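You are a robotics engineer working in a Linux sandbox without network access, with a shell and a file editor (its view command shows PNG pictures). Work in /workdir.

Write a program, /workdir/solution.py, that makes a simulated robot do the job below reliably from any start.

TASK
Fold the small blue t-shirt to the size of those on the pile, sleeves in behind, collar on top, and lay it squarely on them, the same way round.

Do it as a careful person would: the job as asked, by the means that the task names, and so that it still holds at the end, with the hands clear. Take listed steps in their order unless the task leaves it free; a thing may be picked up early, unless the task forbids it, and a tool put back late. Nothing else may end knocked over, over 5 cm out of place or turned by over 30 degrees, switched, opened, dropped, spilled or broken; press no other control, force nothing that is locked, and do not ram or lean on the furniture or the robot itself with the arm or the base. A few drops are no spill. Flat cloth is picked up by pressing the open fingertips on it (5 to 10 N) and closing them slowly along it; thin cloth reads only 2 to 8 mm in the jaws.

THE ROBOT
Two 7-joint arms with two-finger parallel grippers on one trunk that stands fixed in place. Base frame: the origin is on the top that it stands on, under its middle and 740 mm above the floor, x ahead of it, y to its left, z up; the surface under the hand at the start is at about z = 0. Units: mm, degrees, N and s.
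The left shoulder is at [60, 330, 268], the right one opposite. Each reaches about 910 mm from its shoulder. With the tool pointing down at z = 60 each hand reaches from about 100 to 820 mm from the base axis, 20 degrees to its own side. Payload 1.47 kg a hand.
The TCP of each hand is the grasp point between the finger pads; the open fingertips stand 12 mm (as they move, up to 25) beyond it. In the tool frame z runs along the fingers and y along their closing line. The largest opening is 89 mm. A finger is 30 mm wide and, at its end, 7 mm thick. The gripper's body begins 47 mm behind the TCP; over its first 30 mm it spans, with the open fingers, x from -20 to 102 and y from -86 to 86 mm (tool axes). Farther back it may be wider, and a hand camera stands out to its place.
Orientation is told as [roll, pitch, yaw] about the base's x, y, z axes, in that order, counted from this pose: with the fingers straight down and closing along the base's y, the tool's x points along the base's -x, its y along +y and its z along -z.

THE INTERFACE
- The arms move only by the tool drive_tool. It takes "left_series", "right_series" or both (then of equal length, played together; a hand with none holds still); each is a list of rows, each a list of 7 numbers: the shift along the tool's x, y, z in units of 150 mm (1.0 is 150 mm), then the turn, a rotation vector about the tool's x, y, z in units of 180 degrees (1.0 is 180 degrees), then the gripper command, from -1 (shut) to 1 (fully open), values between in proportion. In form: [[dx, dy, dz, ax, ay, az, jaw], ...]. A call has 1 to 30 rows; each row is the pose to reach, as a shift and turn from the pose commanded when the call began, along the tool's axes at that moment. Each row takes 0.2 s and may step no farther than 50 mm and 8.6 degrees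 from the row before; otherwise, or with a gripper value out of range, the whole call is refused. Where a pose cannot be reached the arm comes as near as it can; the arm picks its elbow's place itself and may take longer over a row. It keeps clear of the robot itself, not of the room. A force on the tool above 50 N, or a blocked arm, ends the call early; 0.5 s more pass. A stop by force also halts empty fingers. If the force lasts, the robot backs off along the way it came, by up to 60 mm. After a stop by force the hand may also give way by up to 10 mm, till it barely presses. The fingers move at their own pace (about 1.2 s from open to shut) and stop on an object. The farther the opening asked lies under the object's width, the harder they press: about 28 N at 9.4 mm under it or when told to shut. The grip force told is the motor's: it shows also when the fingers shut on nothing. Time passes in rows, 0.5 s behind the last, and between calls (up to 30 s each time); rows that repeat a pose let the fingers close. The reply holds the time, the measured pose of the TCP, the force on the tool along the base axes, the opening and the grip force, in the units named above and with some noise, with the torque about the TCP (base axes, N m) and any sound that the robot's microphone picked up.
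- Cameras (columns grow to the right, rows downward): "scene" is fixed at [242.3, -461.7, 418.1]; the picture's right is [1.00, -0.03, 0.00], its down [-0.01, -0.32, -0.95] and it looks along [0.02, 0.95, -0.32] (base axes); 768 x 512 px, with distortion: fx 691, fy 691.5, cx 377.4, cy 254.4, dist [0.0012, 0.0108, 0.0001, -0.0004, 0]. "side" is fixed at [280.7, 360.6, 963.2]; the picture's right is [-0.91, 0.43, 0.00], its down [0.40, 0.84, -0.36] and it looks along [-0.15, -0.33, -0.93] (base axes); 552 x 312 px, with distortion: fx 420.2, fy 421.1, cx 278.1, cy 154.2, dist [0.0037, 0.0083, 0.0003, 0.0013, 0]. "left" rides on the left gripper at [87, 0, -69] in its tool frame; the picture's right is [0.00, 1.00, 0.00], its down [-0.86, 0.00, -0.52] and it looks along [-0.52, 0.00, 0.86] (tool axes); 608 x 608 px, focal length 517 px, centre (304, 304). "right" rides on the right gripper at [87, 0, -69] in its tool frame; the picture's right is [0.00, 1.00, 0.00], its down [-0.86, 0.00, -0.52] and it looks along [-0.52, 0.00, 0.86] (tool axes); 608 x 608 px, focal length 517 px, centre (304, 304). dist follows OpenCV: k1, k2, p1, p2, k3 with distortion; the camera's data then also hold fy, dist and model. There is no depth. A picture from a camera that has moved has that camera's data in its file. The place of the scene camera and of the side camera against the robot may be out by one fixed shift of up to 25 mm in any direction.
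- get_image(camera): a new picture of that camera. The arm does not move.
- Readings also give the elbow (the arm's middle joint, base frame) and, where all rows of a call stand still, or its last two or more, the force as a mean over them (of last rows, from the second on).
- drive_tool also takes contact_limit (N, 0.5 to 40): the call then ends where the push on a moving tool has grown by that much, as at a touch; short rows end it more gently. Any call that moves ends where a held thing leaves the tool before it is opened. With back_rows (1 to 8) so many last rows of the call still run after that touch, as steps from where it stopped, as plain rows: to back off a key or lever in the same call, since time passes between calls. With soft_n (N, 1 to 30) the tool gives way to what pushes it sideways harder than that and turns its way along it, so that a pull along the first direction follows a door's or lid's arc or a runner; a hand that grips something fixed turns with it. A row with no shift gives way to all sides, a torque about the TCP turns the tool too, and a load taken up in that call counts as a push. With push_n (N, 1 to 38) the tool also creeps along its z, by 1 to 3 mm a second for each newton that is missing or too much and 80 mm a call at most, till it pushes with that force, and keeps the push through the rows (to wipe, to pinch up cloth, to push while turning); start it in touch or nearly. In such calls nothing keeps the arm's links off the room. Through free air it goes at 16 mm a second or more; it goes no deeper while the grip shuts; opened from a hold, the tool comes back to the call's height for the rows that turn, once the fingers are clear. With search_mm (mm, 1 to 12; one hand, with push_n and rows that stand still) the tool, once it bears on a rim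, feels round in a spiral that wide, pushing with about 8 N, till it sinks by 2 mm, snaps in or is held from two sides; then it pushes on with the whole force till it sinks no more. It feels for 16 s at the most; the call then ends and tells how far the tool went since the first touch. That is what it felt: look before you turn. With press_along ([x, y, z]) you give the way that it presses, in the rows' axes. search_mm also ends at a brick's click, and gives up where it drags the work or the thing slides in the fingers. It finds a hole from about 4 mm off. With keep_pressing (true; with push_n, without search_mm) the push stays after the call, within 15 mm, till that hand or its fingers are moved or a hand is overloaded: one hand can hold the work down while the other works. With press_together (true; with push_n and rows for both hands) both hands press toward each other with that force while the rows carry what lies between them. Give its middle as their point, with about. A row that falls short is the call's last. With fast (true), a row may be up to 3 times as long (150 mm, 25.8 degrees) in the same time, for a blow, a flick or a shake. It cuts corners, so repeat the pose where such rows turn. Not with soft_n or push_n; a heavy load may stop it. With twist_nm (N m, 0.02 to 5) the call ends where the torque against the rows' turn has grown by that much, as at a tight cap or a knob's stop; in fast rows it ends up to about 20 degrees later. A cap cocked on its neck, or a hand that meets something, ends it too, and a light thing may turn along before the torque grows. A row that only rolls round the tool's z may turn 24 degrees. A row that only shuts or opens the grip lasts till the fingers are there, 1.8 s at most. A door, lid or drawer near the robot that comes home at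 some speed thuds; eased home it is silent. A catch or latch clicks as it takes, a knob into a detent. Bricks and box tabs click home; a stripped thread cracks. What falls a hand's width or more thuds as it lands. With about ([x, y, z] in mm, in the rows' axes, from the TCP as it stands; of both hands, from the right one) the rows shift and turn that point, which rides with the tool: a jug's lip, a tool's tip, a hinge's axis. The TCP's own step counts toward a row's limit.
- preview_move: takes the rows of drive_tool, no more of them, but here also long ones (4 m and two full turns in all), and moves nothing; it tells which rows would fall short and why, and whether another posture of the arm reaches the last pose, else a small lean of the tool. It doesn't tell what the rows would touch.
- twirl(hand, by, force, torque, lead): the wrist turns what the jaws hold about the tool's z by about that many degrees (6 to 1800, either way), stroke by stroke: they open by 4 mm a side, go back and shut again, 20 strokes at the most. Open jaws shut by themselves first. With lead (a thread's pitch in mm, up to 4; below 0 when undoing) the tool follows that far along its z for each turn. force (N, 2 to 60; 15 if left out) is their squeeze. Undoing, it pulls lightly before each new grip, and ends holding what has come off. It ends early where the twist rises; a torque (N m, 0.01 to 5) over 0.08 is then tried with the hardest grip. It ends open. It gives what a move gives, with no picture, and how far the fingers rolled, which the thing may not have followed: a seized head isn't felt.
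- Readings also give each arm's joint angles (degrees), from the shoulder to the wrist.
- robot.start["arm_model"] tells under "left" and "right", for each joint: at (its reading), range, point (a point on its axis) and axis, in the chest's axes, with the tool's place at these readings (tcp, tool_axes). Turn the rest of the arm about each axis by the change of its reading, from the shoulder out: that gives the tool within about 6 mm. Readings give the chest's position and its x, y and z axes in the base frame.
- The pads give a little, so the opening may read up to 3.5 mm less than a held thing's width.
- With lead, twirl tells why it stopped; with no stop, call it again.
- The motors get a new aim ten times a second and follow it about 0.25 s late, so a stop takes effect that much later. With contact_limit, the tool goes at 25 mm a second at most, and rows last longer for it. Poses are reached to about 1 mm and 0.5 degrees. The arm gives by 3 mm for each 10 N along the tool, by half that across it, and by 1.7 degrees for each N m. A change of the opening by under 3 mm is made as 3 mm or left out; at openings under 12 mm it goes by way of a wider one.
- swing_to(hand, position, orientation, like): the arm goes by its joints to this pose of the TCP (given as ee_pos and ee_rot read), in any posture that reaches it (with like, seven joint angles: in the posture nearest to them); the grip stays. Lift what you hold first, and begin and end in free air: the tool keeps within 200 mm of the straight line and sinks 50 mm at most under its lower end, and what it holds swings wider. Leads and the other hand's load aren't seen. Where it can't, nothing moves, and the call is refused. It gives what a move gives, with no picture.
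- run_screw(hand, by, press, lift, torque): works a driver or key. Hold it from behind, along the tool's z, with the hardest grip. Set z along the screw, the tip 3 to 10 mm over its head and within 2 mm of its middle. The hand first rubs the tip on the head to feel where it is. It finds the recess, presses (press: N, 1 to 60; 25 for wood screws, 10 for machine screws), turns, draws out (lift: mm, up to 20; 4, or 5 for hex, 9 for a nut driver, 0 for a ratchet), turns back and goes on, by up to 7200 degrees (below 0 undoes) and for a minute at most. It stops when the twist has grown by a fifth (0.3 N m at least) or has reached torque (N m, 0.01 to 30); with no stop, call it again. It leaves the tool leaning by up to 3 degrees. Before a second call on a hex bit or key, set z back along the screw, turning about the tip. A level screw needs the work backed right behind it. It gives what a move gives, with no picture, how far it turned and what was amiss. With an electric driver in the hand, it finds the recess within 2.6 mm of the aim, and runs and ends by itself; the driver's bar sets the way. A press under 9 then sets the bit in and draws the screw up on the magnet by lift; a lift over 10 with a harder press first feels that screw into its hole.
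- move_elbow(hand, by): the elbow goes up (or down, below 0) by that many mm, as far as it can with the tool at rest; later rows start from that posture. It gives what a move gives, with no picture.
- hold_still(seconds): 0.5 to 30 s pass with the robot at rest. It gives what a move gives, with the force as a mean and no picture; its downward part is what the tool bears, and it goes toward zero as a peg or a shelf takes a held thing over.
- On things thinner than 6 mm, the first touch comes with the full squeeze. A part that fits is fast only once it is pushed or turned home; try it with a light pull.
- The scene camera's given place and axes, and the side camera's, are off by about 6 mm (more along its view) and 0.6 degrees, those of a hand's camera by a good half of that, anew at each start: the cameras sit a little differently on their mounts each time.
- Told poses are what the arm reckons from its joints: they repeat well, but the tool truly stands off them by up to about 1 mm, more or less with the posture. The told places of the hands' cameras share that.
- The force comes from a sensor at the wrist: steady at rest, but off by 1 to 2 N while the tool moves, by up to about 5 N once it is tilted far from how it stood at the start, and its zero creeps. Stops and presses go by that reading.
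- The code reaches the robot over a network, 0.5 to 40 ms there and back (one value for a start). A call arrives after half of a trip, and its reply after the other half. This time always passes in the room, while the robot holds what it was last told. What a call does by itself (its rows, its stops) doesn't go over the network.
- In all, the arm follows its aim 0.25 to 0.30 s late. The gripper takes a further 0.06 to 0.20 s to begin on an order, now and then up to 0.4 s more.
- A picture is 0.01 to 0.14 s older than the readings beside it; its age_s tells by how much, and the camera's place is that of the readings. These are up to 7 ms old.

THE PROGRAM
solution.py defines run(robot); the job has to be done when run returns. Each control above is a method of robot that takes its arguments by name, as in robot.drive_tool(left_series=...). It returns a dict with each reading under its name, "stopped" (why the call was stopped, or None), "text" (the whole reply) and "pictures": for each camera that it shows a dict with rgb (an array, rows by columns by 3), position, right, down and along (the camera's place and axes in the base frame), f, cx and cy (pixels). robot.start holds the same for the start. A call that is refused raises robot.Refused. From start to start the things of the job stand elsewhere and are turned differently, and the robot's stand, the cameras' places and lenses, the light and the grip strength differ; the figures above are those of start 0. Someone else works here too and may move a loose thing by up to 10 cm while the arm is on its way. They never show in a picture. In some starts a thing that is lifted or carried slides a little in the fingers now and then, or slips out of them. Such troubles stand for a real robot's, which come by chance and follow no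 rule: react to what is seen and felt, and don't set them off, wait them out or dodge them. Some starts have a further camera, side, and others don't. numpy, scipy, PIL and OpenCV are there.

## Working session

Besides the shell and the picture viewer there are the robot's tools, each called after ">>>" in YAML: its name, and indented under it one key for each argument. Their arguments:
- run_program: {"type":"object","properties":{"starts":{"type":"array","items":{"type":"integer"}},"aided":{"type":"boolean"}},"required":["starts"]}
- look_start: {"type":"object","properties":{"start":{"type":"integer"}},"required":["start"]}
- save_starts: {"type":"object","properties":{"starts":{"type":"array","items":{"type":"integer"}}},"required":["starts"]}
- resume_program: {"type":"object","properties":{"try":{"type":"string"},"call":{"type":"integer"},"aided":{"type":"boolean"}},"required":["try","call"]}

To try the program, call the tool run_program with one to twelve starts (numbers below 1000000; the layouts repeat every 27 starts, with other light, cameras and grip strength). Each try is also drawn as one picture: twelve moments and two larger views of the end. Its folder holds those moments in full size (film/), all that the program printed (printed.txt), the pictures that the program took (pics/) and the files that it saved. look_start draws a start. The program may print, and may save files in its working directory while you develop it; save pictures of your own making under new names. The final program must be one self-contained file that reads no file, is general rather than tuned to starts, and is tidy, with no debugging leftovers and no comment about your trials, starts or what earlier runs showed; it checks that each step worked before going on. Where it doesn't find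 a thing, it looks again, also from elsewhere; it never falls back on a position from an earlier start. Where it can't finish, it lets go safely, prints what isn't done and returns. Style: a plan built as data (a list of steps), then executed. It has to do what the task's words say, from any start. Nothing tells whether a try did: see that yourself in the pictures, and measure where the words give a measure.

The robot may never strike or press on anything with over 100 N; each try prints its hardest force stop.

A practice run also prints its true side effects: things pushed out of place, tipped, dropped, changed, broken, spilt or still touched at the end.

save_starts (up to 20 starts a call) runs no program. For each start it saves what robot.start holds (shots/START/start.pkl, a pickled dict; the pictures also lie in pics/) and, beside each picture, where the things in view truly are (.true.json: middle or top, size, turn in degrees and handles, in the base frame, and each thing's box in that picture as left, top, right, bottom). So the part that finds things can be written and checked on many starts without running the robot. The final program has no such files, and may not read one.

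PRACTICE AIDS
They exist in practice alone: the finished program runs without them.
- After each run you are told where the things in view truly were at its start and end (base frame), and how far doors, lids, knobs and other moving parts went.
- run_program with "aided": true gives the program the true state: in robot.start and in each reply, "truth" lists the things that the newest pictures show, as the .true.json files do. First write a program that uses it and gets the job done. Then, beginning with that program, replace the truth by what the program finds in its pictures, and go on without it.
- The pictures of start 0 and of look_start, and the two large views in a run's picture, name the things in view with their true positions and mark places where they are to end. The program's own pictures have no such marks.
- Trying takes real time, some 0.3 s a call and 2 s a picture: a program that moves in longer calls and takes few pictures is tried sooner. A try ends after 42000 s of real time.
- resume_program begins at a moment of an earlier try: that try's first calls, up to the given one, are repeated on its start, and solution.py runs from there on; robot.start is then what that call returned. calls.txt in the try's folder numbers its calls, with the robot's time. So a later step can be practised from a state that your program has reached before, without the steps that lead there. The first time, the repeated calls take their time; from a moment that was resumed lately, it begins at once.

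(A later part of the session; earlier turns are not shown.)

>>> run_program:
  starts: [22,24,12,3,21,10,18,9,11,5,0,15]
  aided: true

```text
start 22: the program ran to its end; ended at 197 s after 135 calls; force stops 0; side effects: none; picture: runs/016_start22/film.png
truly, at the start (base frame, mm): small blue t-shirt middle [327.0, 69.0, 26.0], its own corners (two of the hem, then the upper outer ends) [[344.0, 62.0, 1.0], [309.0, 120.0, 1.0], [287.0, 155.0, 5.0], [394.0, -3.0, 1.0]], the middle of its top edge [324.0, 184.0, 1.0], 24% lying open; folded blue t-shirt middle [367.0, -391.0, 52.0], turned -75.0 degrees; folded blue t-shirt middle [372.0, -383.0, 31.0], turned -73.0 degrees; clothes basket middle [454.0, 510.0, 25.0], turned -90.0 degrees; folded blue t-shirt middle [368.0, -388.0, 10.0], turned -76.0 degrees
truly, at the end (base frame, mm): small blue t-shirt middle [367.0, -400.0, 77.0], its own corners (two of the hem, then the upper outer ends) [[430.0, -317.0, 66.0], [468.0, -466.0, 49.0], [449.0, -381.0, 64.0], [415.0, -414.0, 75.0]], the middle of its top edge [482.0, -366.0, 63.0], 29% lying open; folded blue t-shirt middle [367.0, -391.0, 52.0], turned -74.0 degrees

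start 24: the program ran to its end; ended at 192 s after 122 calls; force stops 0; side effects: none; picture: runs/016_start24/film.png
truly, at the start (base frame, mm): small blue t-shirt middle [325.0, 50.0, 26.0], its own corners (two of the hem, then the upper outer ends) [[342.0, 40.0, 1.0], [318.0, 103.0, 1.0], [303.0, 142.0, 5.0], [378.0, -34.0, 1.0]], the middle of its top edge [344.0, 163.0, 1.0], 24% lying open; folded blue t-shirt middle [363.0, -308.0, 52.0], turned -77.0 degrees; folded blue t-shirt middle [368.0, -299.0, 31.0], turned -76.0 degrees; folded blue t-shirt middle [364.0, -305.0, 10.0], turned -79.0 degrees; clothes basket middle [454.0, 510.0, 25.0], turned -90.0 degrees; washing powder box middle [699.0, 520.0, 65.0], turned -85.0 degrees
truly, at the end (base frame, mm): small blue t-shirt middle [366.0, -299.0, 78.0], its own corners (two of the hem, then the upper outer ends) [[442.0, -251.0, 64.0], [439.0, -305.0, 80.0], [392.0, -261.0, 87.0], [410.0, -348.0, 77.0]], the middle of its top edge [490.0, -279.0, 48.0], 26% lying open; folded blue t-shirt middle [363.0, -308.0, 52.0], turned -77.0 degrees

start 12: the program ran to its end; ended at 187 s after 131 calls; force stops 0; side effects: none; picture: runs/016_start12/film.png
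truly, at the start (base frame, mm): small blue t-shirt middle [313.0, -3.0, 26.0], its own corners (two of the hem, then the upper outer ends) [[331.0, -7.0, 1.0], [289.0, 45.0, 1.0], [262.0, 77.0, 5.0], [389.0, -65.0, 1.0]], the middle of its top edge [295.0, 111.0, 1.0], 24% lying open; folded blue t-shirt middle [290.0, -360.0, 52.0], turned -77.0 degrees; folded blue t-shirt middle [296.0, -350.0, 31.0], turned -76.0 degrees; folded blue t-shirt middle [292.0, -356.0, 10.0], turned -79.0 degrees; clothes basket middle [404.0, 460.0, 25.0], turned -90.0 degrees
truly, at the end (base frame, mm): small blue t-shirt middle [287.0, -354.0, 77.0], its own corners (two of the hem, then the upper outer ends) [[335.0, -289.0, 73.0], [356.0, -370.0, 64.0], [347.0, -317.0, 80.0], [361.0, -332.0, 68.0]], the middle of its top edge [410.0, -323.0, 52.0], 30% lying open; folded blue t-shirt middle [290.0, -360.0, 52.0], turned -77.0 degrees

start 3: the program ran to its end; ended at 221 s after 146 calls; force stops 0; side effects: none; picture: runs/016_start3/film.png
truly, at the start (base frame, mm): small blue t-shirt middle [343.0, 5.0, 26.0], its own corners (two of the hem, then the upper outer ends) [[358.0, -7.0, 1.0], [342.0, 58.0, 1.0], [331.0, 99.0, 5.0], [386.0, -84.0, 1.0]], the middle of its top edge [375.0, 115.0, 1.0], 24% lying open; folded blue t-shirt middle [378.0, -311.0, 52.0], turned -103.0 degrees; folded blue t-shirt middle [384.0, -314.0, 31.0], turned -102.0 degrees; folded blue t-shirt middle [377.0, -317.0, 10.0], turned -105.0 degrees; clothes basket middle [454.0, 510.0, 25.0], turned -90.0 degrees
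truly, at the end (base frame, mm): small blue t-shirt middle [399.0, -318.0, 82.0], its own corners (two of the hem, then the upper outer ends) [[457.0, -285.0, 85.0], [414.0, -365.0, 64.0], [459.0, -307.0, 83.0], [460.0, -372.0, 63.0]], the middle of its top edge [497.0, -340.0, 41.0], 25% lying open; folded blue t-shirt middle [378.0, -311.0, 52.0], turned -103.0 degrees

start 21: the program ran to its end; ended at 251 s after 193 calls; force stops 0; side effects: none; picture: runs/016_start21/film.png
truly, at the start (base frame, mm): small blue t-shirt middle [300.0, -40.0, 26.0], its own corners (two of the hem, then the upper outer ends) [[318.0, -45.0, 1.0], [278.0, 9.0, 1.0], [253.0, 42.0, 5.0], [373.0, -106.0, 1.0]], the middle of its top edge [288.0, 74.0, 1.0], 24% lying open; folded blue t-shirt middle [349.0, -353.0, 52.0], turned -67.0 degrees; folded blue t-shirt middle [352.0, -350.0, 31.0], turned -66.0 degrees; folded blue t-shirt middle [350.0, -356.0, 10.0], turned -68.0 degrees; clothes basket middle [454.0, 410.0, 25.0], turned -90.0 degrees
truly, at the end (base frame, mm): small blue t-shirt middle [547.0, 36.0, 13.0], its own corners (two of the hem, then the upper outer ends) [[449.0, -18.0, 8.0], [498.0, -27.0, 25.0], [512.0, 62.0, 16.0], [555.0, 10.0, 23.0]], the middle of its top edge [450.0, -31.0, 2.0], 27% lying open; folded blue t-shirt middle [349.0, -353.0, 52.0], turned -67.0 degrees

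start 10: the program ran to its end; ended at 150 s after 94 calls; force stops 0; side effects: none; picture: runs/016_start10/film.png
truly, at the start (base frame, mm): small blue t-shirt middle [346.0, -134.0, 26.0], its own corners (two of the hem, then the upper outer ends) [[360.0, -147.0, 1.0], [351.0, -81.0, 1.0], [346.0, -39.0, 5.0], [378.0, -227.0, 1.0]], the middle of its top edge [391.0, -28.0, 1.0], 24% lying open; folded blue t-shirt middle [232.0, -480.0, 52.0], turned -89.0 degrees; folded blue t-shirt middle [240.0, -474.0, 31.0], turned -88.0 degrees; clothes basket middle [454.0, 310.0, 25.0], turned -90.0 degrees
truly, at the end (base frame, mm): small blue t-shirt middle [365.0, -85.0, 9.0], its own corners (two of the hem, then the upper outer ends) [[145.0, -50.0, 16.0], [147.0, -30.0, 18.0], [487.0, -130.0, 18.0], [483.0, -68.0, 28.0]], the middle of its top edge [561.0, -124.0, 2.0], 48% lying open

start 18: the program ran to its end; ended at 212 s after 153 calls; force stops 0; side effects: none; picture: runs/016_start18/film.png
truly, at the start (base frame, mm): small blue t-shirt middle [321.0, 2.0, 26.0], its own corners (two of the hem, then the upper outer ends) [[340.0, 3.0, 1.0], [286.0, 42.0, 1.0], [251.0, 66.0, 5.0], [411.0, -38.0, 1.0]], the middle of its top edge [274.0, 107.0, 1.0], 24% lying open; folded blue t-shirt middle [290.0, -366.0, 52.0], turned -65.0 degrees; folded blue t-shirt middle [292.0, -364.0, 31.0], turned -64.0 degrees; folded blue t-shirt middle [290.0, -371.0, 10.0], turned -66.0 degrees; clothes basket middle [454.0, 510.0, 25.0], turned -90.0 degrees
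truly, at the end (base frame, mm): small blue t-shirt middle [294.0, -359.0, 79.0], its own corners (two of the hem, then the upper outer ends) [[356.0, -268.0, 67.0], [354.0, -358.0, 81.0], [354.0, -326.0, 97.0], [299.0, -308.0, 83.0]], the middle of its top edge [398.0, -326.0, 60.0], 26% lying open; folded blue t-shirt middle [290.0, -366.0, 52.0], turned -65.0 degrees

start 9: the program ran to its end; ended at 197 s after 106 calls; force stops 0; side effects: none; picture: runs/016_start9/film.png
truly, at the start (base frame, mm): small blue t-shirt middle [403.0, 135.0, 26.0], its own corners (two of the hem, then the upper outer ends) [[420.0, 127.0, 1.0], [388.0, 186.0, 1.0], [367.0, 223.0, 5.0], [466.0, 59.0, 1.0]], the middle of its top edge [406.0, 250.0, 1.0], 24% lying open; folded blue t-shirt middle [435.0, -130.0, 52.0], turned -111.0 degrees; folded blue t-shirt middle [440.0, -128.0, 31.0], turned -110.0 degrees; folded blue t-shirt middle [432.0, -130.0, 10.0], turned -112.0 degrees; clothes basket middle [454.0, 660.0, 25.0], turned -90.0 degrees
truly, at the end (base frame, mm): small blue t-shirt middle [426.0, 256.0, 6.0], its own corners (two of the hem, then the upper outer ends) [[159.0, 286.0, 2.0], [348.0, 512.0, 10.0], [583.0, 315.0, 1.0], [404.0, 93.0, 1.0]], the middle of its top edge [575.0, 135.0, 2.0], 87% lying open

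start 11: the program ran to its end; ended at 262 s after 160 calls; force stops 0; side effects: none; picture: runs/016_start11/film.png
truly, at the start (base frame, mm): small blue t-shirt middle [419.0, 197.0, 26.0], its own corners (two of the hem, then the upper outer ends) [[433.0, 184.0, 1.0], [425.0, 250.0, 1.0], [419.0, 292.0, 5.0], [450.0, 104.0, 1.0]], the middle of its top edge [465.0, 303.0, 1.0], 24% lying open; folded blue t-shirt middle [410.0, -46.0, 52.0], turned -93.0 degrees; folded blue t-shirt middle [415.0, -43.0, 31.0], turned -92.0 degrees; folded blue t-shirt middle [409.0, -51.0, 10.0], turned -94.0 degrees; clothes basket middle [454.0, 710.0, 25.0], turned -90.0 degrees
truly, at the end (base frame, mm): small blue t-shirt middle [429.0, -49.0, 84.0], its own corners (two of the hem, then the upper outer ends) [[498.0, -3.0, 65.0], [493.0, -108.0, 67.0], [464.0, -20.0, 89.0], [504.0, -86.0, 67.0]], the middle of its top edge [524.0, -61.0, 62.0], 22% lying open

start 5: the program ran to its end; ended at 259 s after 175 calls; force stops 0; side effects: none; picture: runs/016_start5/film.png
truly, at the start (base frame, mm): small blue t-shirt middle [401.0, 285.0, 26.0], its own corners (two of the hem, then the upper outer ends) [[419.0, 282.0, 1.0], [373.0, 331.0, 1.0], [344.0, 361.0, 5.0], [481.0, 228.0, 1.0]], the middle of its top edge [374.0, 397.0, 1.0], 24% lying open; folded blue t-shirt middle [231.0, 9.0, 52.0], turned -117.0 degrees; folded blue t-shirt middle [236.0, 15.0, 31.0], turned -116.0 degrees; clothes basket middle [454.0, 760.0, 25.0], turned -90.0 degrees; folded blue t-shirt middle [228.0, 12.0, 10.0], turned -118.0 degrees
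truly, at the end (base frame, mm): small blue t-shirt middle [238.0, 17.0, 78.0], its own corners (two of the hem, then the upper outer ends) [[350.0, 55.0, 44.0], [239.0, -47.0, 66.0], [214.0, 8.0, 79.0], [341.0, 13.0, 63.0]], the middle of its top edge [345.0, -59.0, 48.0], 31% lying open

start 0: the program ran to its end; ended at 206 s after 135 calls; force stops 0; side effects: none; picture: runs/016_start0/film.png
truly, at the start (base frame, mm): small blue t-shirt middle [292.0, 147.0, 26.0], its own corners (two of the hem, then the upper outer ends) [[309.0, 139.0, 1.0], [279.0, 199.0, 1.0], [260.0, 237.0, 5.0], [353.0, 70.0, 1.0]], the middle of its top edge [299.0, 262.0, 1.0], 24% lying open; folded blue t-shirt middle [315.0, -107.0, 52.0], turned -70.0 degrees; clothes basket middle [354.0, 660.0, 25.0], turned -90.0 degrees; folded blue t-shirt middle [318.0, -103.0, 31.0], turned -68.0 degrees; folded blue t-shirt middle [316.0, -109.0, 10.0], turned -71.0 degrees; washing powder box middle [599.0, 670.0, 65.0], turned -85.0 degrees
truly, at the end (base frame, mm): small blue t-shirt middle [403.0, 180.0, 10.0], its own corners (two of the hem, then the upper outer ends) [[191.0, 144.0, 4.0], [195.0, 166.0, 9.0], [525.0, 169.0, 22.0], [483.0, 211.0, 43.0]], the middle of its top edge [603.0, 211.0, 2.0], 48% lying open

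start 15: the program ran to its end; ended at 211 s after 158 calls; force stops 0; side effects: none; picture: runs/016_start15/film.png
truly, at the start (base frame, mm): small blue t-shirt middle [162.0, 74.0, 26.0], its own corners (two of the hem, then the upper outer ends) [[179.0, 65.0, 1.0], [153.0, 127.0, 1.0], [136.0, 165.0, 5.0], [218.0, -7.0, 1.0]], the middle of its top edge [177.0, 188.0, 1.0], 24% lying open; folded blue t-shirt middle [280.0, -231.0, 52.0], turned -99.0 degrees; folded blue t-shirt middle [285.0, -233.0, 31.0], turned -98.0 degrees; folded blue t-shirt middle [279.0, -240.0, 10.0], turned -101.0 degrees; washing powder box middle [499.0, 520.0, 65.0], turned -85.0 degrees
truly, at the end (base frame, mm): small blue t-shirt middle [270.0, 137.0, 9.0], its own corners (two of the hem, then the upper outer ends) [[72.0, 43.0, 10.0], [63.0, 107.0, 7.0], [340.0, 177.0, 14.0], [342.0, 219.0, 40.0]], the middle of its top edge [466.0, 191.0, 2.0], 51% lying open; folded blue t-shirt middle [280.0, -231.0, 52.0], turned -99.0 degrees
```

```bash
cd /workdir; cat top.py plan.py
```

```text
# The table is mapped in square cells; rows run along x and columns along y.

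CELL = 2.0
GRID_ORIGIN = np.array([-100.0, -900.0])
GRID_SHAPE = (500, 900)


def cells(xy):
    """Map pixels (column, row) of places on the table."""
    return ((np.asarray(xy, float) - GRID_ORIGIN) / CELL)[..., ::-1]


def places(pixels):
    return np.asarray(pixels, float)[..., ::-1] * CELL + GRID_ORIGIN


GRID = places(np.dstack(np.indices(GRID_SHAPE)[::-1]))


def sample(grid, xy):
    where = np.moveaxis(cells(xy)[..., ::-1], -1, 0)
    return ndimage.map_coordinates(grid, where.reshape(2, -1), order=1, mode="nearest").reshape(where.shape[1:])


def filled(polygon):
    mask = np.zeros(GRID_SHAPE, np.uint8)
    cv2.fillPoly(mask, [np.round(cells(polygon) * 8).astype(np.int32)], 1, shift=3)
    return mask.astype(bool)


def depth_in(mask):
    """Distance to the mask's edge, below zero outside of it."""
    inside, outside = (cv2.distanceTransform(m.astype(np.uint8), cv2.DIST_L2, 5) for m in (mask, ~mask))
    return np.where(mask, inside - 0.5, 0.5 - outside) * CELL


def patches(mask, least):
    """The connected parts of at least that area, largest first."""
    labels, _ = ndimage.label(mask)
    areas = np.bincount(labels.ravel())[1:] * CELL ** 2
    return [labels == i + 1 for i in np.argsort(-areas) if areas[i] >= least]


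class View:
    """A picture as a map of the plane at height z."""

    def __init__(self, picture, z):
        self.picture = picture
        self.eye = np.asarray(picture["position"], float)
        uv = np.clip(project(picture, np.dstack([GRID, np.full(GRID_SHAPE, z)])), -50, 700).astype(np.float32)
        clear = cv2.erode((~FINGERS).astype(np.uint8), disc(2), borderValue=0)
        self.rgb = cv2.remap(picture["rgb"], uv, None, cv2.INTER_LINEAR, borderMode=cv2.BORDER_REPLICATE)
        self.seen = cv2.remap(clear, uv, None, cv2.INTER_NEAREST).astype(bool)
        blue, self.bright = blueness(self.rgb, 0.6)
        wood = blue[self.seen & (blue < -0.08)]
        self.blue = blue - (np.median(wood) if len(wood) else -0.25)
        self.cloth = self.find_cloth()

    def find_cloth(self):
        bluish = (self.blue > 0.25) & (self.bright > 8) & self.seen
        labels, count = ndimage.label(cv2.morphologyEx(bluish.astype(np.uint8), cv2.MORPH_OPEN, disc(1)))
        index = np.arange(count + 1)
        dyed = ndimage.sum(self.blue > 0.37, labels, index) > np.maximum(150, 0.4 * np.bincount(labels.ravel()))
        dyed[0] = False
        return ndimage.binary_fill_holes(dyed[labels])

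    def logo(self, patch):
        """Where the pale print shows on a patch of cloth."""
        inner = depth_in(patch) > 5
        if not inner.any():
            return inner
        pale = (self.bright > 1.3 * np.median(self.bright[patch])) & (self.blue < 0.7 * np.median(self.blue[patch]))
        return cv2.morphologyEx((inner & pale).astype(np.uint8), cv2.MORPH_OPEN, disc(1)).astype(bool)

    def whole(self, patch):
        return not (cv2.dilate(patch.astype(np.uint8), disc(2)).astype(bool) & ~self.seen).any()

    def edges(self):
        shade = np.log(cv2.GaussianBlur(self.rgb.astype(np.float32), (0, 0), 1.3) + 10)
        slope = np.hypot(*np.gradient(shade, axis=(0, 1))).max(2)
        return slope > 0.06


def outline(mask, spacing=3.0):
    """Evenly spaced points round the largest patch, counter-clockwise."""
    contours = cv2.findContours(mask.astype(np.uint8), cv2.RETR_EXTERNAL, cv2.CHAIN_APPROX_NONE)[0]
    contour = places(max(contours, key=cv2.contourArea)[:, 0])
    return resample(ndimage.gaussian_filter1d(contour, 1.0, axis=0, mode="wrap"), spacing)


def resample(polygon, spacing):
    if cv2.contourArea(polygon.astype(np.float32), oriented=True) < 0:
        polygon = polygon[::-1]
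    ring = np.vstack([polygon, polygon[:1]])
    run = np.r_[0, np.cumsum(np.linalg.norm(np.diff(ring, axis=0), axis=1))]
    at = np.linspace(0, run[-1], int(run[-1] / spacing), endpoint=False)
    return np.stack([np.interp(at, run, ring[:, 0]), np.interp(at, run, ring[:, 1])], 1)


def tips(ring, arm=11, widest=135):
    """The outline's outward corners, sharpest first: (place, inward direction, angle)."""
    a, b = np.roll(ring, arm, 0) - ring, np.roll(ring, -arm, 0) - ring
    angle = np.degrees(np.arctan2(b[:, 0] * a[:, 1] - b[:, 1] * a[:, 0], (a * b).sum(1))) % 360
    sharp = (angle == ndimage.minimum_filter1d(angle, 2 * arm - 3, mode="wrap")) & (angle < widest)
    found = [(ring[i], unit(unit(a[i]) + unit(b[i])), angle[i]) for i in np.flatnonzero(sharp)]
    return sorted(found, key=lambda tip: tip[2])


def merged(views, layers):
    """Takes each cell from the view that sees it most squarely."""
    distance = [np.where(v.seen, np.linalg.norm(GRID - v.eye[:2], axis=2), 1e6) for v in views]
    return np.choose(np.argmin(distance, axis=0), layers) & (np.min(distance, axis=0) < 1e6)


def bare_top(views, cloth):
    """The table top that lies open round the cloth, and under it."""
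    blocked = merged(views, [v.edges() for v in views]) | ~np.any([v.seen for v in views], axis=0)
    blocked &= depth_in(np.any([v.cloth for v in views], axis=0)) < -35
    wide = depth_in(~blocked) > 30
    labels, _ = ndimage.label(wide)
    return depth_in(labels == np.bincount(labels[cloth & wide]).argmax()) > -30


# An arm is a chain of balls: column, upper arm, forearm, wrist, gripper, camera and fingers.

COLUMN = np.array([[0.0, 0.0, -210.0], [0.0, 0.0, -110.0], [0.0, 0.0, 0.0]])
HAND_BALLS = np.array([[0, 0, -247], [0, 0, -170], [0, 0, -100], [0, 40, -60], [0, -40, -60], [80, 0, -75], [0, 0, 0]], float)
RADII = np.array([62, 55, 72, 65, 65, 65, 55, 50, 52, 48, 45, 45, 30, 30, 28, 22], float)
MAST = np.array([[0.0, 0.0, 40.0], [0.0, 0.0, 110.0], [-40.0, 0.0, 250.0], [-60.0, 0.0, 400.0]])
TRUNK = np.vstack([BASES["left"] + COLUMN, BASES["right"] + COLUMN, MAST])
TRUNK_RADII = np.array([78, 72, 72] * 2 + [55] * 4, float)
FINGERTIP = 24.0
AMPLE = 25.0
PARTED, BRUSH = 30.0, 36.0
LEANS = np.vstack([[0, 0]] + [size * toward(np.arange(0, 360, 45)) for size in (13, 27, 42)])
MORE_LEANS = np.vstack([[0, 0]] + [size * toward(np.arange(0, 360, 30)) for size in (10, 20, 31, 43, 55, 67)])


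def arm_balls(hand, poses):
    """Middles of the balls, and the distance from the shoulder to the wrist."""
    axes, shoulder = axes_of(poses), BASES[hand]
    lower = poses[..., None, :3] + HAND_BALLS @ np.swapaxes(axes, -1, -2)
    z, reach = axes[..., 2], lower[..., 0, :] - shoulder
    reach = reach - 76 * unit(reach - z * (reach * z).sum(-1, keepdims=True))
    span, line = norm(reach), unit(reach)
    along = np.clip((span ** 2 + 298 ** 2 - 351 ** 2) / (2 * span + 1e-6), -297, 297)[..., None]
    elbow = along * line + np.sqrt(298 ** 2 - along ** 2) * unit([0, 0, 1] - line * line[..., 2:])
    links = [elbow * t for t in (0.35, 0.7, 1)] + [elbow + (reach - elbow) * t for t in (0.33, 0.66, 1)]
    column = np.broadcast_to(COLUMN, lower.shape[:-2] + COLUMN.shape)
    return np.concatenate([shoulder + column, shoulder + np.stack(links, -2), lower], -2), span


def gap(a, a_radii, b, b_radii):
    squared = (a * a).sum(-1)[..., None] + (b * b).sum(-1)[..., None, :] - 2 * a @ np.swapaxes(b, -1, -2)
    return (np.sqrt(np.maximum(squared, 0)) - a_radii[:, None] - b_radii).min((-1, -2))


def shared(*paths):
    """The ways of sharing one or two paths out to the hands."""
    return [dict(zip(hands, paths)) for hands in permutations(HANDS, len(paths))]


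class Room:
    """Where the table top is free, and how well the arms fit over it."""

    def __init__(self, top, pile, pile_height):
        rows = np.flatnonzero(top.sum(1) > 100)
        self.wall = GRID[rows[-1], 0, 0] + 10
        self.free = depth_in(top & ~pile)
        self.off_pile, self.pile_height = -depth_in(pile), pile_height
        self.clear_of_tall = depth_in(top | (GRID[..., 0] < self.wall - 170)) + 10

    def ease(self, hand, poses):
        """Room to spare for one arm, in mm, and its balls."""
        balls, span = arm_balls(hand, poses)
        lower, radii = balls[..., 8:, :], RADII[8:]
        xy, z = lower[..., :2], lower[..., 2]
        things = [np.maximum(sample(self.free, xy) + 8, z - 55), np.maximum(sample(self.clear_of_tall, xy), z - 220),
                  self.wall - 10 - lower[..., 0], np.maximum(sample(self.off_pile, xy), z - self.pile_height) - 6]
        limits = [636 - span, span - 140, 3 * (np.min(things, axis=0) - radii).min(-1), 3 * (z - radii - 15)[..., :-1].min(-1),
                  gap(lower, radii, TRUNK, TRUNK_RADII)]
        return np.min(limits, axis=0), balls

    def ease_of_both(self, poses):
        (left, left_balls), (right, right_balls) = (self.ease(hand, poses[hand]) for hand in HANDS)
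        return np.minimum(np.minimum(left, right), gap(left_balls, RADII, right_balls, RADII))

    def ease_along(self, paths):
        """The least room to spare on the way through these poses."""
        poses = {h: np.vstack([np.linspace(a, b, 8) for a, b in zip(path, path[1:])]) for h, path in paths.items()}
        return (self.ease_of_both(poses) if len(poses) == 2 else self.ease(*next(iter(poses.items())))[0]).min()

    def windings(self, hand, paths):
        """The spins that a hand may begin its path with, half a turn apart; the one that suits wrist and camera comes first."""
        path = np.array(paths[hand])
        out = bearing(hand, path)

        def trouble(spins):
            camera = path[:, :2] + 90 * toward(spins)
            crowded = max(150 - norm(camera[:, None] - TRUNK[[0, 3, 6], :2]).min(), camera[:, 0].max() + 60 - self.wall, 0)
            if len(paths) == 2:
                crowded += max(300 - norm(camera - np.array(paths[OTHER[hand]])[:, :2]).min(), 0) / 3
            return max(np.abs(spins - out).max() - 160, 0) + 0.3 * crowded + 0.02 * np.abs(spins - out).max()
        either = [min((path[:, 3] + 360 * k + half for k in range(-2, 3)), key=trouble) for half in (0, 180)]
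        return [spins[0] for spins in sorted(either, key=trouble)]

    def fit(self, paths, spins=None, pinch=True, leans=LEANS):
        """Turns paths of the fingertips into paths of the hands, leaned as far as they need to be.

        At a pinch, the first point, both fingers have to stand level. Returns the room to spare and the paths."""
        options, ease, balls, strain = {}, {}, {}, 0
        for hand, path in paths.items():
            path = np.array(path)
            first = spins[hand] if spins else self.windings(hand, paths)[0]
            wanted, out = path[:, 3] + 180 * np.round((first - path[0, 3]) / 180), bearing(hand, path)
            path[:, 3] = np.clip(wanted, out - 162, out + 162)
            strain = max(strain, np.abs(wanted - path[:, 3]).max())
            poses = np.repeat(path[:, None], len(leans), 1)
            poses[..., 4:6] += leans
            if pinch:
                poses[0, :, 4:6] = path[0, 4:6] + np.linspace(-30, 30, len(leans))[:, None] * toward(path[0, 3])
            axes = axes_of(poses)
            poses[..., :3] -= FINGERTIP * axes[..., 2]
            poses[..., 2] += 15 * np.abs(axes[..., 2, 0]) + (7 + poses[..., 6] / 2) * np.abs(axes[..., 2, 1])
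            options[hand] = poses
            ease[hand], balls[hand] = self.ease(hand, poses)
        cost = {h: 0.25 * norm(options[h][..., 4:6] - np.array(paths[h])[:, None, 4:6]) for h in paths}
        for hand in paths:
            cost[hand][0] *= 2 if pinch else 1
        if len(paths) == 2:
            spare = np.minimum(np.minimum(ease["left"][:, :, None], ease["right"][:, None]),
                               gap(balls["left"][:, :, None], RADII, balls["right"][:, None], RADII))
            merit = np.minimum(spare, AMPLE) - cost["left"][:, :, None] - cost["right"][:, None]
            picks = dict(zip(HANDS, np.divmod(merit.reshape(len(merit), -1).argmax(1), len(leans))))
        else:
            (hand,) = paths
            merit = np.minimum(ease[hand], AMPLE) - cost[hand]
            picks = {hand: merit.argmax(1)}
        fitted = {h: [poses[i] for poses, i in zip(options[h], picks[h])] for h in paths}
        worst = min(merit.reshape(len(merit), -1).max(1).min(), self.ease_along(fitted) + 8)
        crossing = max(r[1] - l[1] for l, r in zip(paths["left"], paths["right"])) if len(paths) == 2 else 0
        return worst - max(strain - 10, 0) - 0.2 * max(crossing - 100, 0), fitted

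    def best_fit(self, *paths):
        """Fits one or two fingertip paths to the hands that they suit better."""
        return max((self.fit(share) for share in shared(*paths)), key=lambda fitted: fitted[0])

    def ways(self, shares, leans=LEANS):
        """All fits of these shares of the work, with each hand turned either way round; the roomiest comes first."""
        ways = []
        for paths in shares:
            windings = {hand: self.windings(hand, paths) for hand in paths}
            for picks in product((0, 1), repeat=len(paths)):
                spare, fitted = self.fit(paths, {h: windings[h][pick] for h, pick in zip(paths, picks)}, leans=leans)
                ways.append((spare - 3 * sum(picks), fitted))
        return sorted(ways, key=lambda way: -way[0])

    def site(self, footprint, merit, angle, near):
        """The frame, turned about by angle and not far from near, where the footprint lies free and merit(frame) is best."""
        centres, middle = np.array(list(product(range(120, 740, 30), range(-420, 560, 30))), float), footprint.mean(0)

        def framed(q):
            return Frame(q[:2], q[2]).shifted(-middle)

        def worth(q):
            parts = np.r_[min(sample(self.free, framed(q).to_table(footprint)).min() + 10, AMPLE), merit(framed(q))]
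            return parts.min() + 0.3 * parts.mean() - 0.1 * abs(q[2] - angle) - 0.03 * max(norm(q[:2] - near) - 250, 0)

        ranked, scatter = [], np.random.default_rng(0)
        for turn in angle + np.arange(-60, 61, 12):
            spread = centres[:, None] + Frame((0, 0), turn).to_table(footprint - middle)
            far = np.max([norm(centres - BASES[hand][:2]) for hand in HANDS], axis=0)
            crowded = np.maximum(135 - norm(spread[:, :, None] - TRUNK[[0, 3, 6], :2]).min((1, 2)), 0)
            rough = np.minimum(sample(self.free, spread).min(1), AMPLE) - 0.5 * crowded - 0.15 * np.abs(far - 480)
            seeds = []
            for centre in centres[np.argsort(-rough)[:100]]:
                if len(seeds) < 9 and all(norm(centre - seed[:2]) > 55 for seed in seeds):
                    seeds.append(np.r_[centre, turn])
            ranked += [(worth(seed), seed) for seed in seeds]
        for kept, trials, size in ((22, 10, 20), (8, 24, 12), (3, 36, 7), (1, 30, 4)):
            ranked = sorted(ranked, key=lambda entry: -entry[0])[:kept]
            for i, _ in product(range(len(ranked)), range(trials)):
                if max(entry[0] for entry in ranked) < 25:
                    q = ranked[i][1] + size * scatter.normal(size=3) * [1, 1, 0.3]
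                    ranked[i] = max(ranked[i], (worth(q), q), key=lambda entry: entry[0])
        return framed(ranked[0][1])


class Frame:
    """Axes on the table: u across a shirt, to the left, and v down from its collar, which points along angle."""

    def __init__(self, origin, angle):
        self.origin, self.angle = np.asarray(origin, float), float(angle)
        self.axes = np.array([toward(self.angle + 90), -toward(self.angle)])

    def to_table(self, uv):
        return self.origin + np.asarray(uv, float) @ self.axes

    def from_table(self, xy):
        return (np.asarray(xy, float) - self.origin) @ self.axes.T

    def turned_about(self, uv, angle):
        pivot = self.to_table(uv)
        return Frame(pivot + turned(self.origin - pivot, angle), self.angle + angle)

    def shifted(self, uv):
        return Frame(self.to_table(uv), self.angle)

    def path(self, points, ridge, brush=BRUSH):
        """Fingertip path through (u, v, z) points; ridge is the way of the pinched fold, from the collar's.

        Letting go takes one more point: the parted fingers brush on over the edge that they held."""
        points = np.array(points, float)
        path = [pose(self.to_table(p[:2]), p[2], self.angle + ridge) for p in points]
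        if brush:
            path[-1][6] = PARTED
            path.append(changed(path[-1], xy=path[-1][:2] + brush * unit(path[-1][:2] - path[-2][:2])))
        return path
```

```bash
cd /workdir; cat folds.py
```

```text
# The shirt lying flat, as (u, v) points from the middle of its collar round one side to the hem.

HALF_WIDTH, LENGTH = 155.0, 440.0
HALF_SHAPE = np.array([[0, 12], [22, 9], [41, 0], [58, 16], [145, 57], [245, 110], [194, 199], [HALF_WIDTH, 186], [HALF_WIDTH, LENGTH]])
SHAPE = np.vstack([HALF_SHAPE, HALF_SHAPE[:0:-1] * [-1, 1]])
FOOTPRINT = np.vstack([resample(SHAPE * [0.94, 1], 40), [(u, v) for u in (-70, 70) for v in (100, 220, 340)]])
CUFF = np.array([228.0, 140.0])
BITE = 28.0
JAWS = 42.0
INSET = BITE - JAWS / 2
LOOP = 13.0
TAPER = 14.0
SHOULDER = np.array([152.0, 60.0])
PRINT_DOWN = 143.0
HEM_GRIP = 2 * HALF_WIDTH - 42
FOLD_BITE, FOLD_JAWS = 32.0, 50.0


class Lay:
    """Lays the hanging shirt out: both hands go down and back, so that it trails out flat on a site."""

    def __init__(self, site, by_hem=True):
        self.frame = site if by_hem else site.turned_about((0, LENGTH / 2), 180)
        self.hang = LENGTH - BITE - (0 if by_hem else 50)
        self.left = 1 if abs(wrap(self.frame.angle)) < 90 else -1

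    def paths(self, width):
        course = ((-35, self.hang + 55), (-22, self.hang + 8), (0.5 * self.hang, 0.46 * self.hang), (self.hang - 12, 9))
        return {h: self.frame.path([(self.left * SIDE[h] * width / 2, v, z) for v, z in course], 90) for h in HANDS}

    def lift(self, left, right):
        """Lifts two grips, whose spins point into the cloth, to hang over the frame, each turned to face the other."""
        line, width = heading(left - right), norm((left - right)[:2])
        swing = wrap(self.frame.angle + 90 * self.left - 90) - wrap(line - 90)
        middle, above = (left + right)[:2] / 2, self.frame.to_table((0, 170))
        paths = {}
        for hand, grip in zip(HANDS, (left, right)):
            facing = wrap(line + 90 + 90 * SIDE[hand] - grip[3])
            paths[hand] = [pose(middle + t * (above - middle) + SIDE[hand] * width / 2 * toward(line + t * swing), z,
                                grip[3] + t * (swing + facing)) for t, z in ((0, 0), (0.15, 120), (0.6, 290), (1, self.hang + 50))]
        return paths

    def ways(self, room, left, right):
        """Fits the lift and the lay together."""
        lift, lay = self.lift(left, right), self.paths(HEM_GRIP)
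        return room.ways([{h: lift[h] + [changed(p, spin=lift[h][-1][3]) for p in lay[h]] for h in HANDS}])

    def held(self, edge):
        """Whether an edge lies where the hands let go."""
        return self.frame.from_table(np.mean(edge, axis=0))[1] > self.hang - 90


def cuff_path(frame, side, cuff):
    """Draws a sleeve out flat by its cuff, which lies at (u, v) with u counted outward."""
    bite = np.clip(cuff[0] - HALF_WIDTH - 2, 15, BITE)
    v = np.clip(CUFF[1] - 14, cuff[1] - 22, cuff[1] + 3)
    start = cuff[0] - bite + JAWS / 2
    end = max(CUFF[0] + 2 - bite - 0.6 * max(v - 135, 0), start - 2)
    course = [(start, cuff[1], 0), (start - 8, cuff[1], 13), (end, v, 13)]
    return frame.path(np.array(course) * [side, 1, 1], 0, brush=14)


def sleeve_path(frame, side, crease, cuff):
    """Turns a sleeve over onto the back, about the line at crease."""
    reach, v = cuff[0] - BITE - crease, cuff[1]
    course = [(cuff[0] - INSET, v, 0), (crease + reach - 3, v, 0.3 * reach), (crease + 0.38 * reach, v, 0.86 * reach),
              (crease - 0.25 * reach, v, 0.76 * reach), (crease - reach + LOOP, v, 16)]
    return frame.path(np.array(course) * [side, 1, 1], 0)


def corner_path(frame, side, crease, corner):
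    """Turns a corner of the hem over onto the back."""
    v, end = corner[1] - 20, 2 * (crease - TAPER) - (corner[0] - BITE) + LOOP
    taut = v + np.clip(LENGTH - corner[1] + VAR.get('taut', 0), 0, 20)
    course = [(corner[0] - INSET, v, 0), (corner[0] - BITE, v, 18), (0.6 * corner[0] + 0.4 * end - 5, taut, 42),
              (0.3 * corner[0] + 0.7 * end - 5, taut, 38), (end, taut, 14)]
    return frame.path(np.array(course) * [side, 1, 1], 0)


def hem_path(frame, grip, length, shift=0.0):
    """Carries the hem, taken at the (u, v) of grip, over to the shoulders and by shift to the left, folding the shirt to that length."""
    (u, hem), end = grip, 2 * length - LENGTH + BITE + LOOP
    arm = (hem - BITE - end) / 2
    crease = end + arm
    course = [(u, hem - INSET, 0), (u, crease + 0.8 * arm, 0.35 * arm), (u + shift / 2, crease + 0.2 * arm, 0.75 * arm),
              (u + shift, crease - 0.4 * arm, 0.65 * arm), (u + shift, end, 24)]
    return frame.path(course, 90)


def folding_merit(room, frame):
    """The room that the arms have for the three folds in this frame."""
    hem = (hem_path(frame, (u, LENGTH), 212) for u in (55, -55))
    merits = [room.best_fit(*([path[0], path[2], path[5]] for path in hem))[0]]
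    for side in (1, -1):
        paths = sleeve_path(frame, side, 92, CUFF)[::4], corner_path(frame, side, 92, (HALF_WIDTH, LENGTH))[::4]
        together = room.best_fit(*paths)[0]
        merits.append(together if together > 3 else max(together, min(min(room.best_fit(path)[0] for path in paths) - 12, 3)))
    return merits


def site_merit(room, frame):
    paths = {hand: path[::2] for hand, path in Lay(frame).paths(HEM_GRIP).items()}
    return [min(room.fit(paths, pinch=False)[0] + 8, AMPLE), *folding_merit(room, frame)]


class Packet:
    """The folded shirt on the table, in a frame that runs down its middle."""

    def __init__(self, patch, frame):
        profile = Profile(patch, frame)
        self.frame, self.width = frame.shifted((profile.middle(), 0)), sum(profile.chest())
        self.length = np.median(profile.bottom(profile.middle() + np.arange(-60, 61, 10)))
        self.grip = self.length - FOLD_BITE + FOLD_JAWS / 2
        self.half = self.width / 2 - 24
        self.fullness = patch.sum() * CELL ** 2 / (self.width * self.length)
        self.overhang = overhang(patch, self.frame, self.width, self.length)

    def corners(self, frame):
        return frame.to_table([(u * self.width / 2, v * self.length) for u in (-1, 1) for v in (0, 0.5, 1)])

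    def turn(self, room, angle):
        """One hand draws the packet by the middle of its fold, round until its collar points about that way.

        Returns the fingertip's path and the frame in which it ends."""
        turns = []
        full = (angle - self.frame.angle) % 360
        pivot = (0, self.grip - 140)
        for turn, pull in product((full, full - 25, full - 335, full - 360), (0, 60, 120, 180)):
            drawn = self.frame.shifted((0, pull + 5))
            frames = [self.frame, self.frame.shifted((0, 5)), *(drawn.turned_about(pivot, a) for a in np.linspace(0, turn, 9))]
            path = [pose(f.to_table((0, self.grip)), 12 * (i > 0), f.angle + 90) for i, f in enumerate(frames)]
            path[0][4:6] = VAR.get('tilt', 0) * toward(self.frame.angle)
            path += frames[-1].path([(0, self.grip, 12), (0, self.grip + 30, 10)], 90)[1:]
            frames.append(frames[-1].shifted((0, 30)))
            lying = min(sample(room.free, self.corners(f)).min() for f in frames[2:])
            taking = [frames[-1].path([(u, self.grip, 0), (u, 150, 150)], 90, brush=0) for u in (self.half, -self.half)]
            parts = [room.best_fit(path)[0], min(lying + 15, AMPLE), room.best_fit(*taking)[0]]
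            merit = min(parts) + 0.3 * np.mean(parts) - 0.01 * (pull + abs(turn)) - 0.1 * abs(wrap(frames[-1].angle - angle))
            turns.append((merit, path, frames[-1]))
        return max(turns, key=lambda entry: entry[0])[1:]

    def transfer(self, pile, start, u, swing):
        """The path that hangs the packet by its fold, at u, and trails it over the pile, from start at the collar's edge on."""
        z, hang = pile.height + 8, self.length - FOLD_BITE
        end = (pile.length + self.length) / 2 - FOLD_BITE
        course = [(self.grip, 0), (0.8 * hang, 0.7 * hang), (0.7 * hang, z + hang + 65)]
        take = self.frame.path([(-u, v, height) for v, height in course], 90, brush=0)
        take[0][4:6] = VAR.get('tilt', 0) * toward(self.frame.angle)
        course = [(start, z + hang + 62), (start + 12, z + hang - 10), (0.5 * hang, z + 0.62 * hang), (end, z + 20)]
        give = pile.frame.path([(u, v, height) for v, height in course], 90)
        return take + [changed(p, spin=take[0][3] + swing) for p in give]

    def transfers(self, pile, start):
        swing = wrap(pile.frame.angle - self.frame.angle - 180)
        if VAR.get('onehand'):
            return [{hand: self.transfer(pile, start, 0, s)} for hand in HANDS for s in (swing, swing - 360 * np.sign(swing))]
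        return [{hand: self.transfer(pile, start, SIDE[hand] * self.half, swing) for hand in HANDS}]


def overhang(patch, frame, width, length):
    """How far the patch stands out over a rectangle that has its collar at the frame."""
    return (np.abs(frame.from_table(outline(patch)) - (0, length / 2)) - (width / 2, length / 2)).max()


def edge_grips(patch, first, second):
    """Grips just inside of an edge's two corners, their spins pointing along it."""
    along, depth = unit(second - first), depth_in(patch)
    inward = turned(along, 90)
    grips = []
    for corner, way in ((first, along), (second, -along)):
        for offset in range(21, 50, 4):
            line = corner + offset * way + np.arange(-25, 40)[:, None] * inward
            edge = line[np.argmax(sample(depth, line) > 0)]
            if sample(depth, edge + BITE * inward) > 12:
                break
        grips.append(pose(edge + INSET * inward, 0, heading(way)))
    return grips


def straight_edges(ring):
    """Edges of the outline that could be the hem, likeliest first: (doubt, first end, second end)."""
    index = cKDTree(ring).query([tip[0] for tip in tips(ring, widest=145)])[1]
    edges = []
    for first, last in permutations(index, 2):
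        run = np.roll(ring, -first, 0)[:(last - first) % len(ring) + 1]
        length, along = norm(run[-1] - run[0]), unit(run[-1] - run[0])
        if not 250 < length < 350 or len(run) * 3 > 1.15 * length:
            continue
        s, off = ((run[6:-6] - run[0]) @ np.array([along, turned(along, 90)]).T).T
        curve = np.polyval(np.polyfit(s, off, 2), s)
        legs = ring[first - 22] - run[0], ring[(last + 22) % len(ring)] - run[-1]
        slants = [wrap(heading(leg) - heading(along) - 90) for leg in legs]
        doubt = abs(length - 2 * HALF_WIDTH + 8) / 16 + (off - curve).std() / 1.2 + np.ptp(curve) / 15 + np.abs(slants).sum() / 50
        edges.append((doubt, run[0], run[-1]))
    return sorted((edge for edge in edges if edge[0] < 5.5), key=lambda edge: edge[0])


def end_corners(ring, way):
    """The two corners at that end of the outline, counter-clockwise."""
    def merit(pair):
        (a, _, a_angle), (b, _, b_angle) = pair
        return (a + b) @ way / 2 - 0.5 * abs((b - a) @ turned(way, 90) - 2 * HALF_WIDTH + 15) - 0.15 * (a_angle + b_angle)
    first, second = max(permutations(tips(ring, widest=150), 2), key=merit)
    return first[0], second[0]


def nearest_corners(ring, frame, corner):
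    """The places of the outline next to a flat shirt's corner and its mirror image, counter-clockwise, and how far off they lie."""
    corners = frame.to_table([corner, corner * [-1, 1]])
    gaps, index = cKDTree(ring).query(corners if corner[1] > LENGTH / 2 else corners[::-1])
    return tuple(ring[index]), gaps.sum()


class Profile:
    """The edges of a patch of cloth in a shirt's frame."""

    ACROSS, DOWN = np.arange(-300, 301, 2.0), np.arange(-80, 541, 2.0)

    def __init__(self, patch, frame):
        self.frame = frame
        uv = np.dstack(np.meshgrid(self.ACROSS, self.DOWN))
        self.inside = sample(patch.astype(np.float32), frame.to_table(uv)) > 0.5

    def side(self, side, v):
        """How far out that side lies at these v."""
        return np.interp(v, self.DOWN, np.where(self.inside, side * self.ACROSS, -300).max(1) + 1)

    def chest(self):
        """How far out the folded sides lie on the left and on the right."""
        return [np.median(self.side(side, np.arange(60, 190, 10))) for side in (1, -1)]

    def middle(self):
        left, right = self.chest()
        return (left - right) / 2

    def cuff(self, side):
        """Where to take that side's cuff, a little below its upper corner, with u counted outward."""
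        v = np.arange(50, 216, 2.0)
        out = self.side(side, v)
        if out.max() < HALF_WIDTH + 22:
            return np.array([self.side(side, 130), 130])
        upper = v[np.argmax(np.where(out > HALF_WIDTH + 20, out - 0.6 * v, -np.inf))]
        return np.array([self.side(side, upper + 26), upper + 26])

    def top(self, u):
        return np.interp(u, self.ACROSS, np.where(self.inside, self.DOWN[:, None], 540).min(0) - 1)

    def bottom(self, u):
        return np.interp(u, self.ACROSS, np.where(self.inside, self.DOWN[:, None], -80).max(0) + 1)


def shoulder_line(u):
    return np.interp(np.abs(u), *HALF_SHAPE[:5].T)


def settled(patch, frame, sides, span=(230, 400)):
    """The frame that fits the collar and the straight sides; sides tells their u, or None where they are folded in."""
    depth = depth_in(patch)
    u, v = np.linspace(-80, 80, 21), np.linspace(*span, 12)
    collar = np.c_[u, shoulder_line(u)]
    free = [side for side, at in sides.items() if at is None]
    profile = Profile(patch, frame)

    def misfit(q):
        at = {**sides, **dict(zip(free, q[3:]))}
        points = np.vstack([collar] + [np.c_[side * (at[side] - (side in free) * TAPER * v / LENGTH), v] for side in at])
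        moved = Frame(frame.origin + q[:2], frame.angle + q[2] / 4)
        return sample(depth, moved.to_table(points))
    start = np.r_[0, 0, 0, [np.median(profile.side(side, v)) for side in free]]
    q = least_squares(misfit, start, loss="soft_l1", f_scale=3.0,
                      jac=lambda q: np.stack([misfit(q + e) - misfit(q - e) for e in np.eye(len(q))], 1) / 2).x
    return Frame(frame.origin + q[:2], frame.angle + q[2] / 4)


def settled_by_chest(patch, frame):
    return settled(patch, frame, {1: None, -1: None}, (60, 190))


def best_match(patch):
    """The frame in which most of the patch's outline follows that of a flat shirt, and the share that does."""
    home = Frame((600, 0), 0)
    depth = depth_in(filled(home.to_table(SHAPE)))
    sleeves = filled(home.to_table([(-270, 50), (270, 50), (230, 225), (-230, 225)]))
    reward = np.exp(-(depth / 10) ** 2) - np.clip(-depth / 30 - 0.4, 0, 1) * np.where(sleeves, 0.3, 1.5)
    ring, middle = outline(patch, 10.0), GRID[patch].mean(0)
    middles = np.array(list(product(range(-84, 85, 12), range(140, 321, 12))))
    matches = []
    for angle in range(-180, 180, 4):
        scores = sample(reward, home.to_table(Frame(middle, angle).from_table(ring) + middles[:, None])).mean(1)
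        matches.append((scores.max(), Frame(middle, angle).shifted(-middles[scores.argmax()])))
    share, frame = max(matches, key=lambda match: match[0])
    return frame, share


def lying_open(patch, frame):
    """The frame, refined, and how far the patch is from a shirt spread out in it (1 is just fit to fold)."""
    frame = settled(patch, frame, {1: HALF_WIDTH, -1: HALF_WIDTH})
    profile = Profile(patch, frame)
    u, v = np.linspace(-80, 80, 21), np.linspace(240, 390, 16)
    sides = np.abs([profile.side(side, v) - HALF_WIDTH for side in (1, -1)])
    collar = np.abs(profile.top(u) - shoulder_line(u))
    hem = np.abs(profile.bottom(1.4 * u) - LENGTH)
    return frame, max(sides.mean() / 9, sides.max() / 25, collar.mean() / 9, hem.max() / 25)
```

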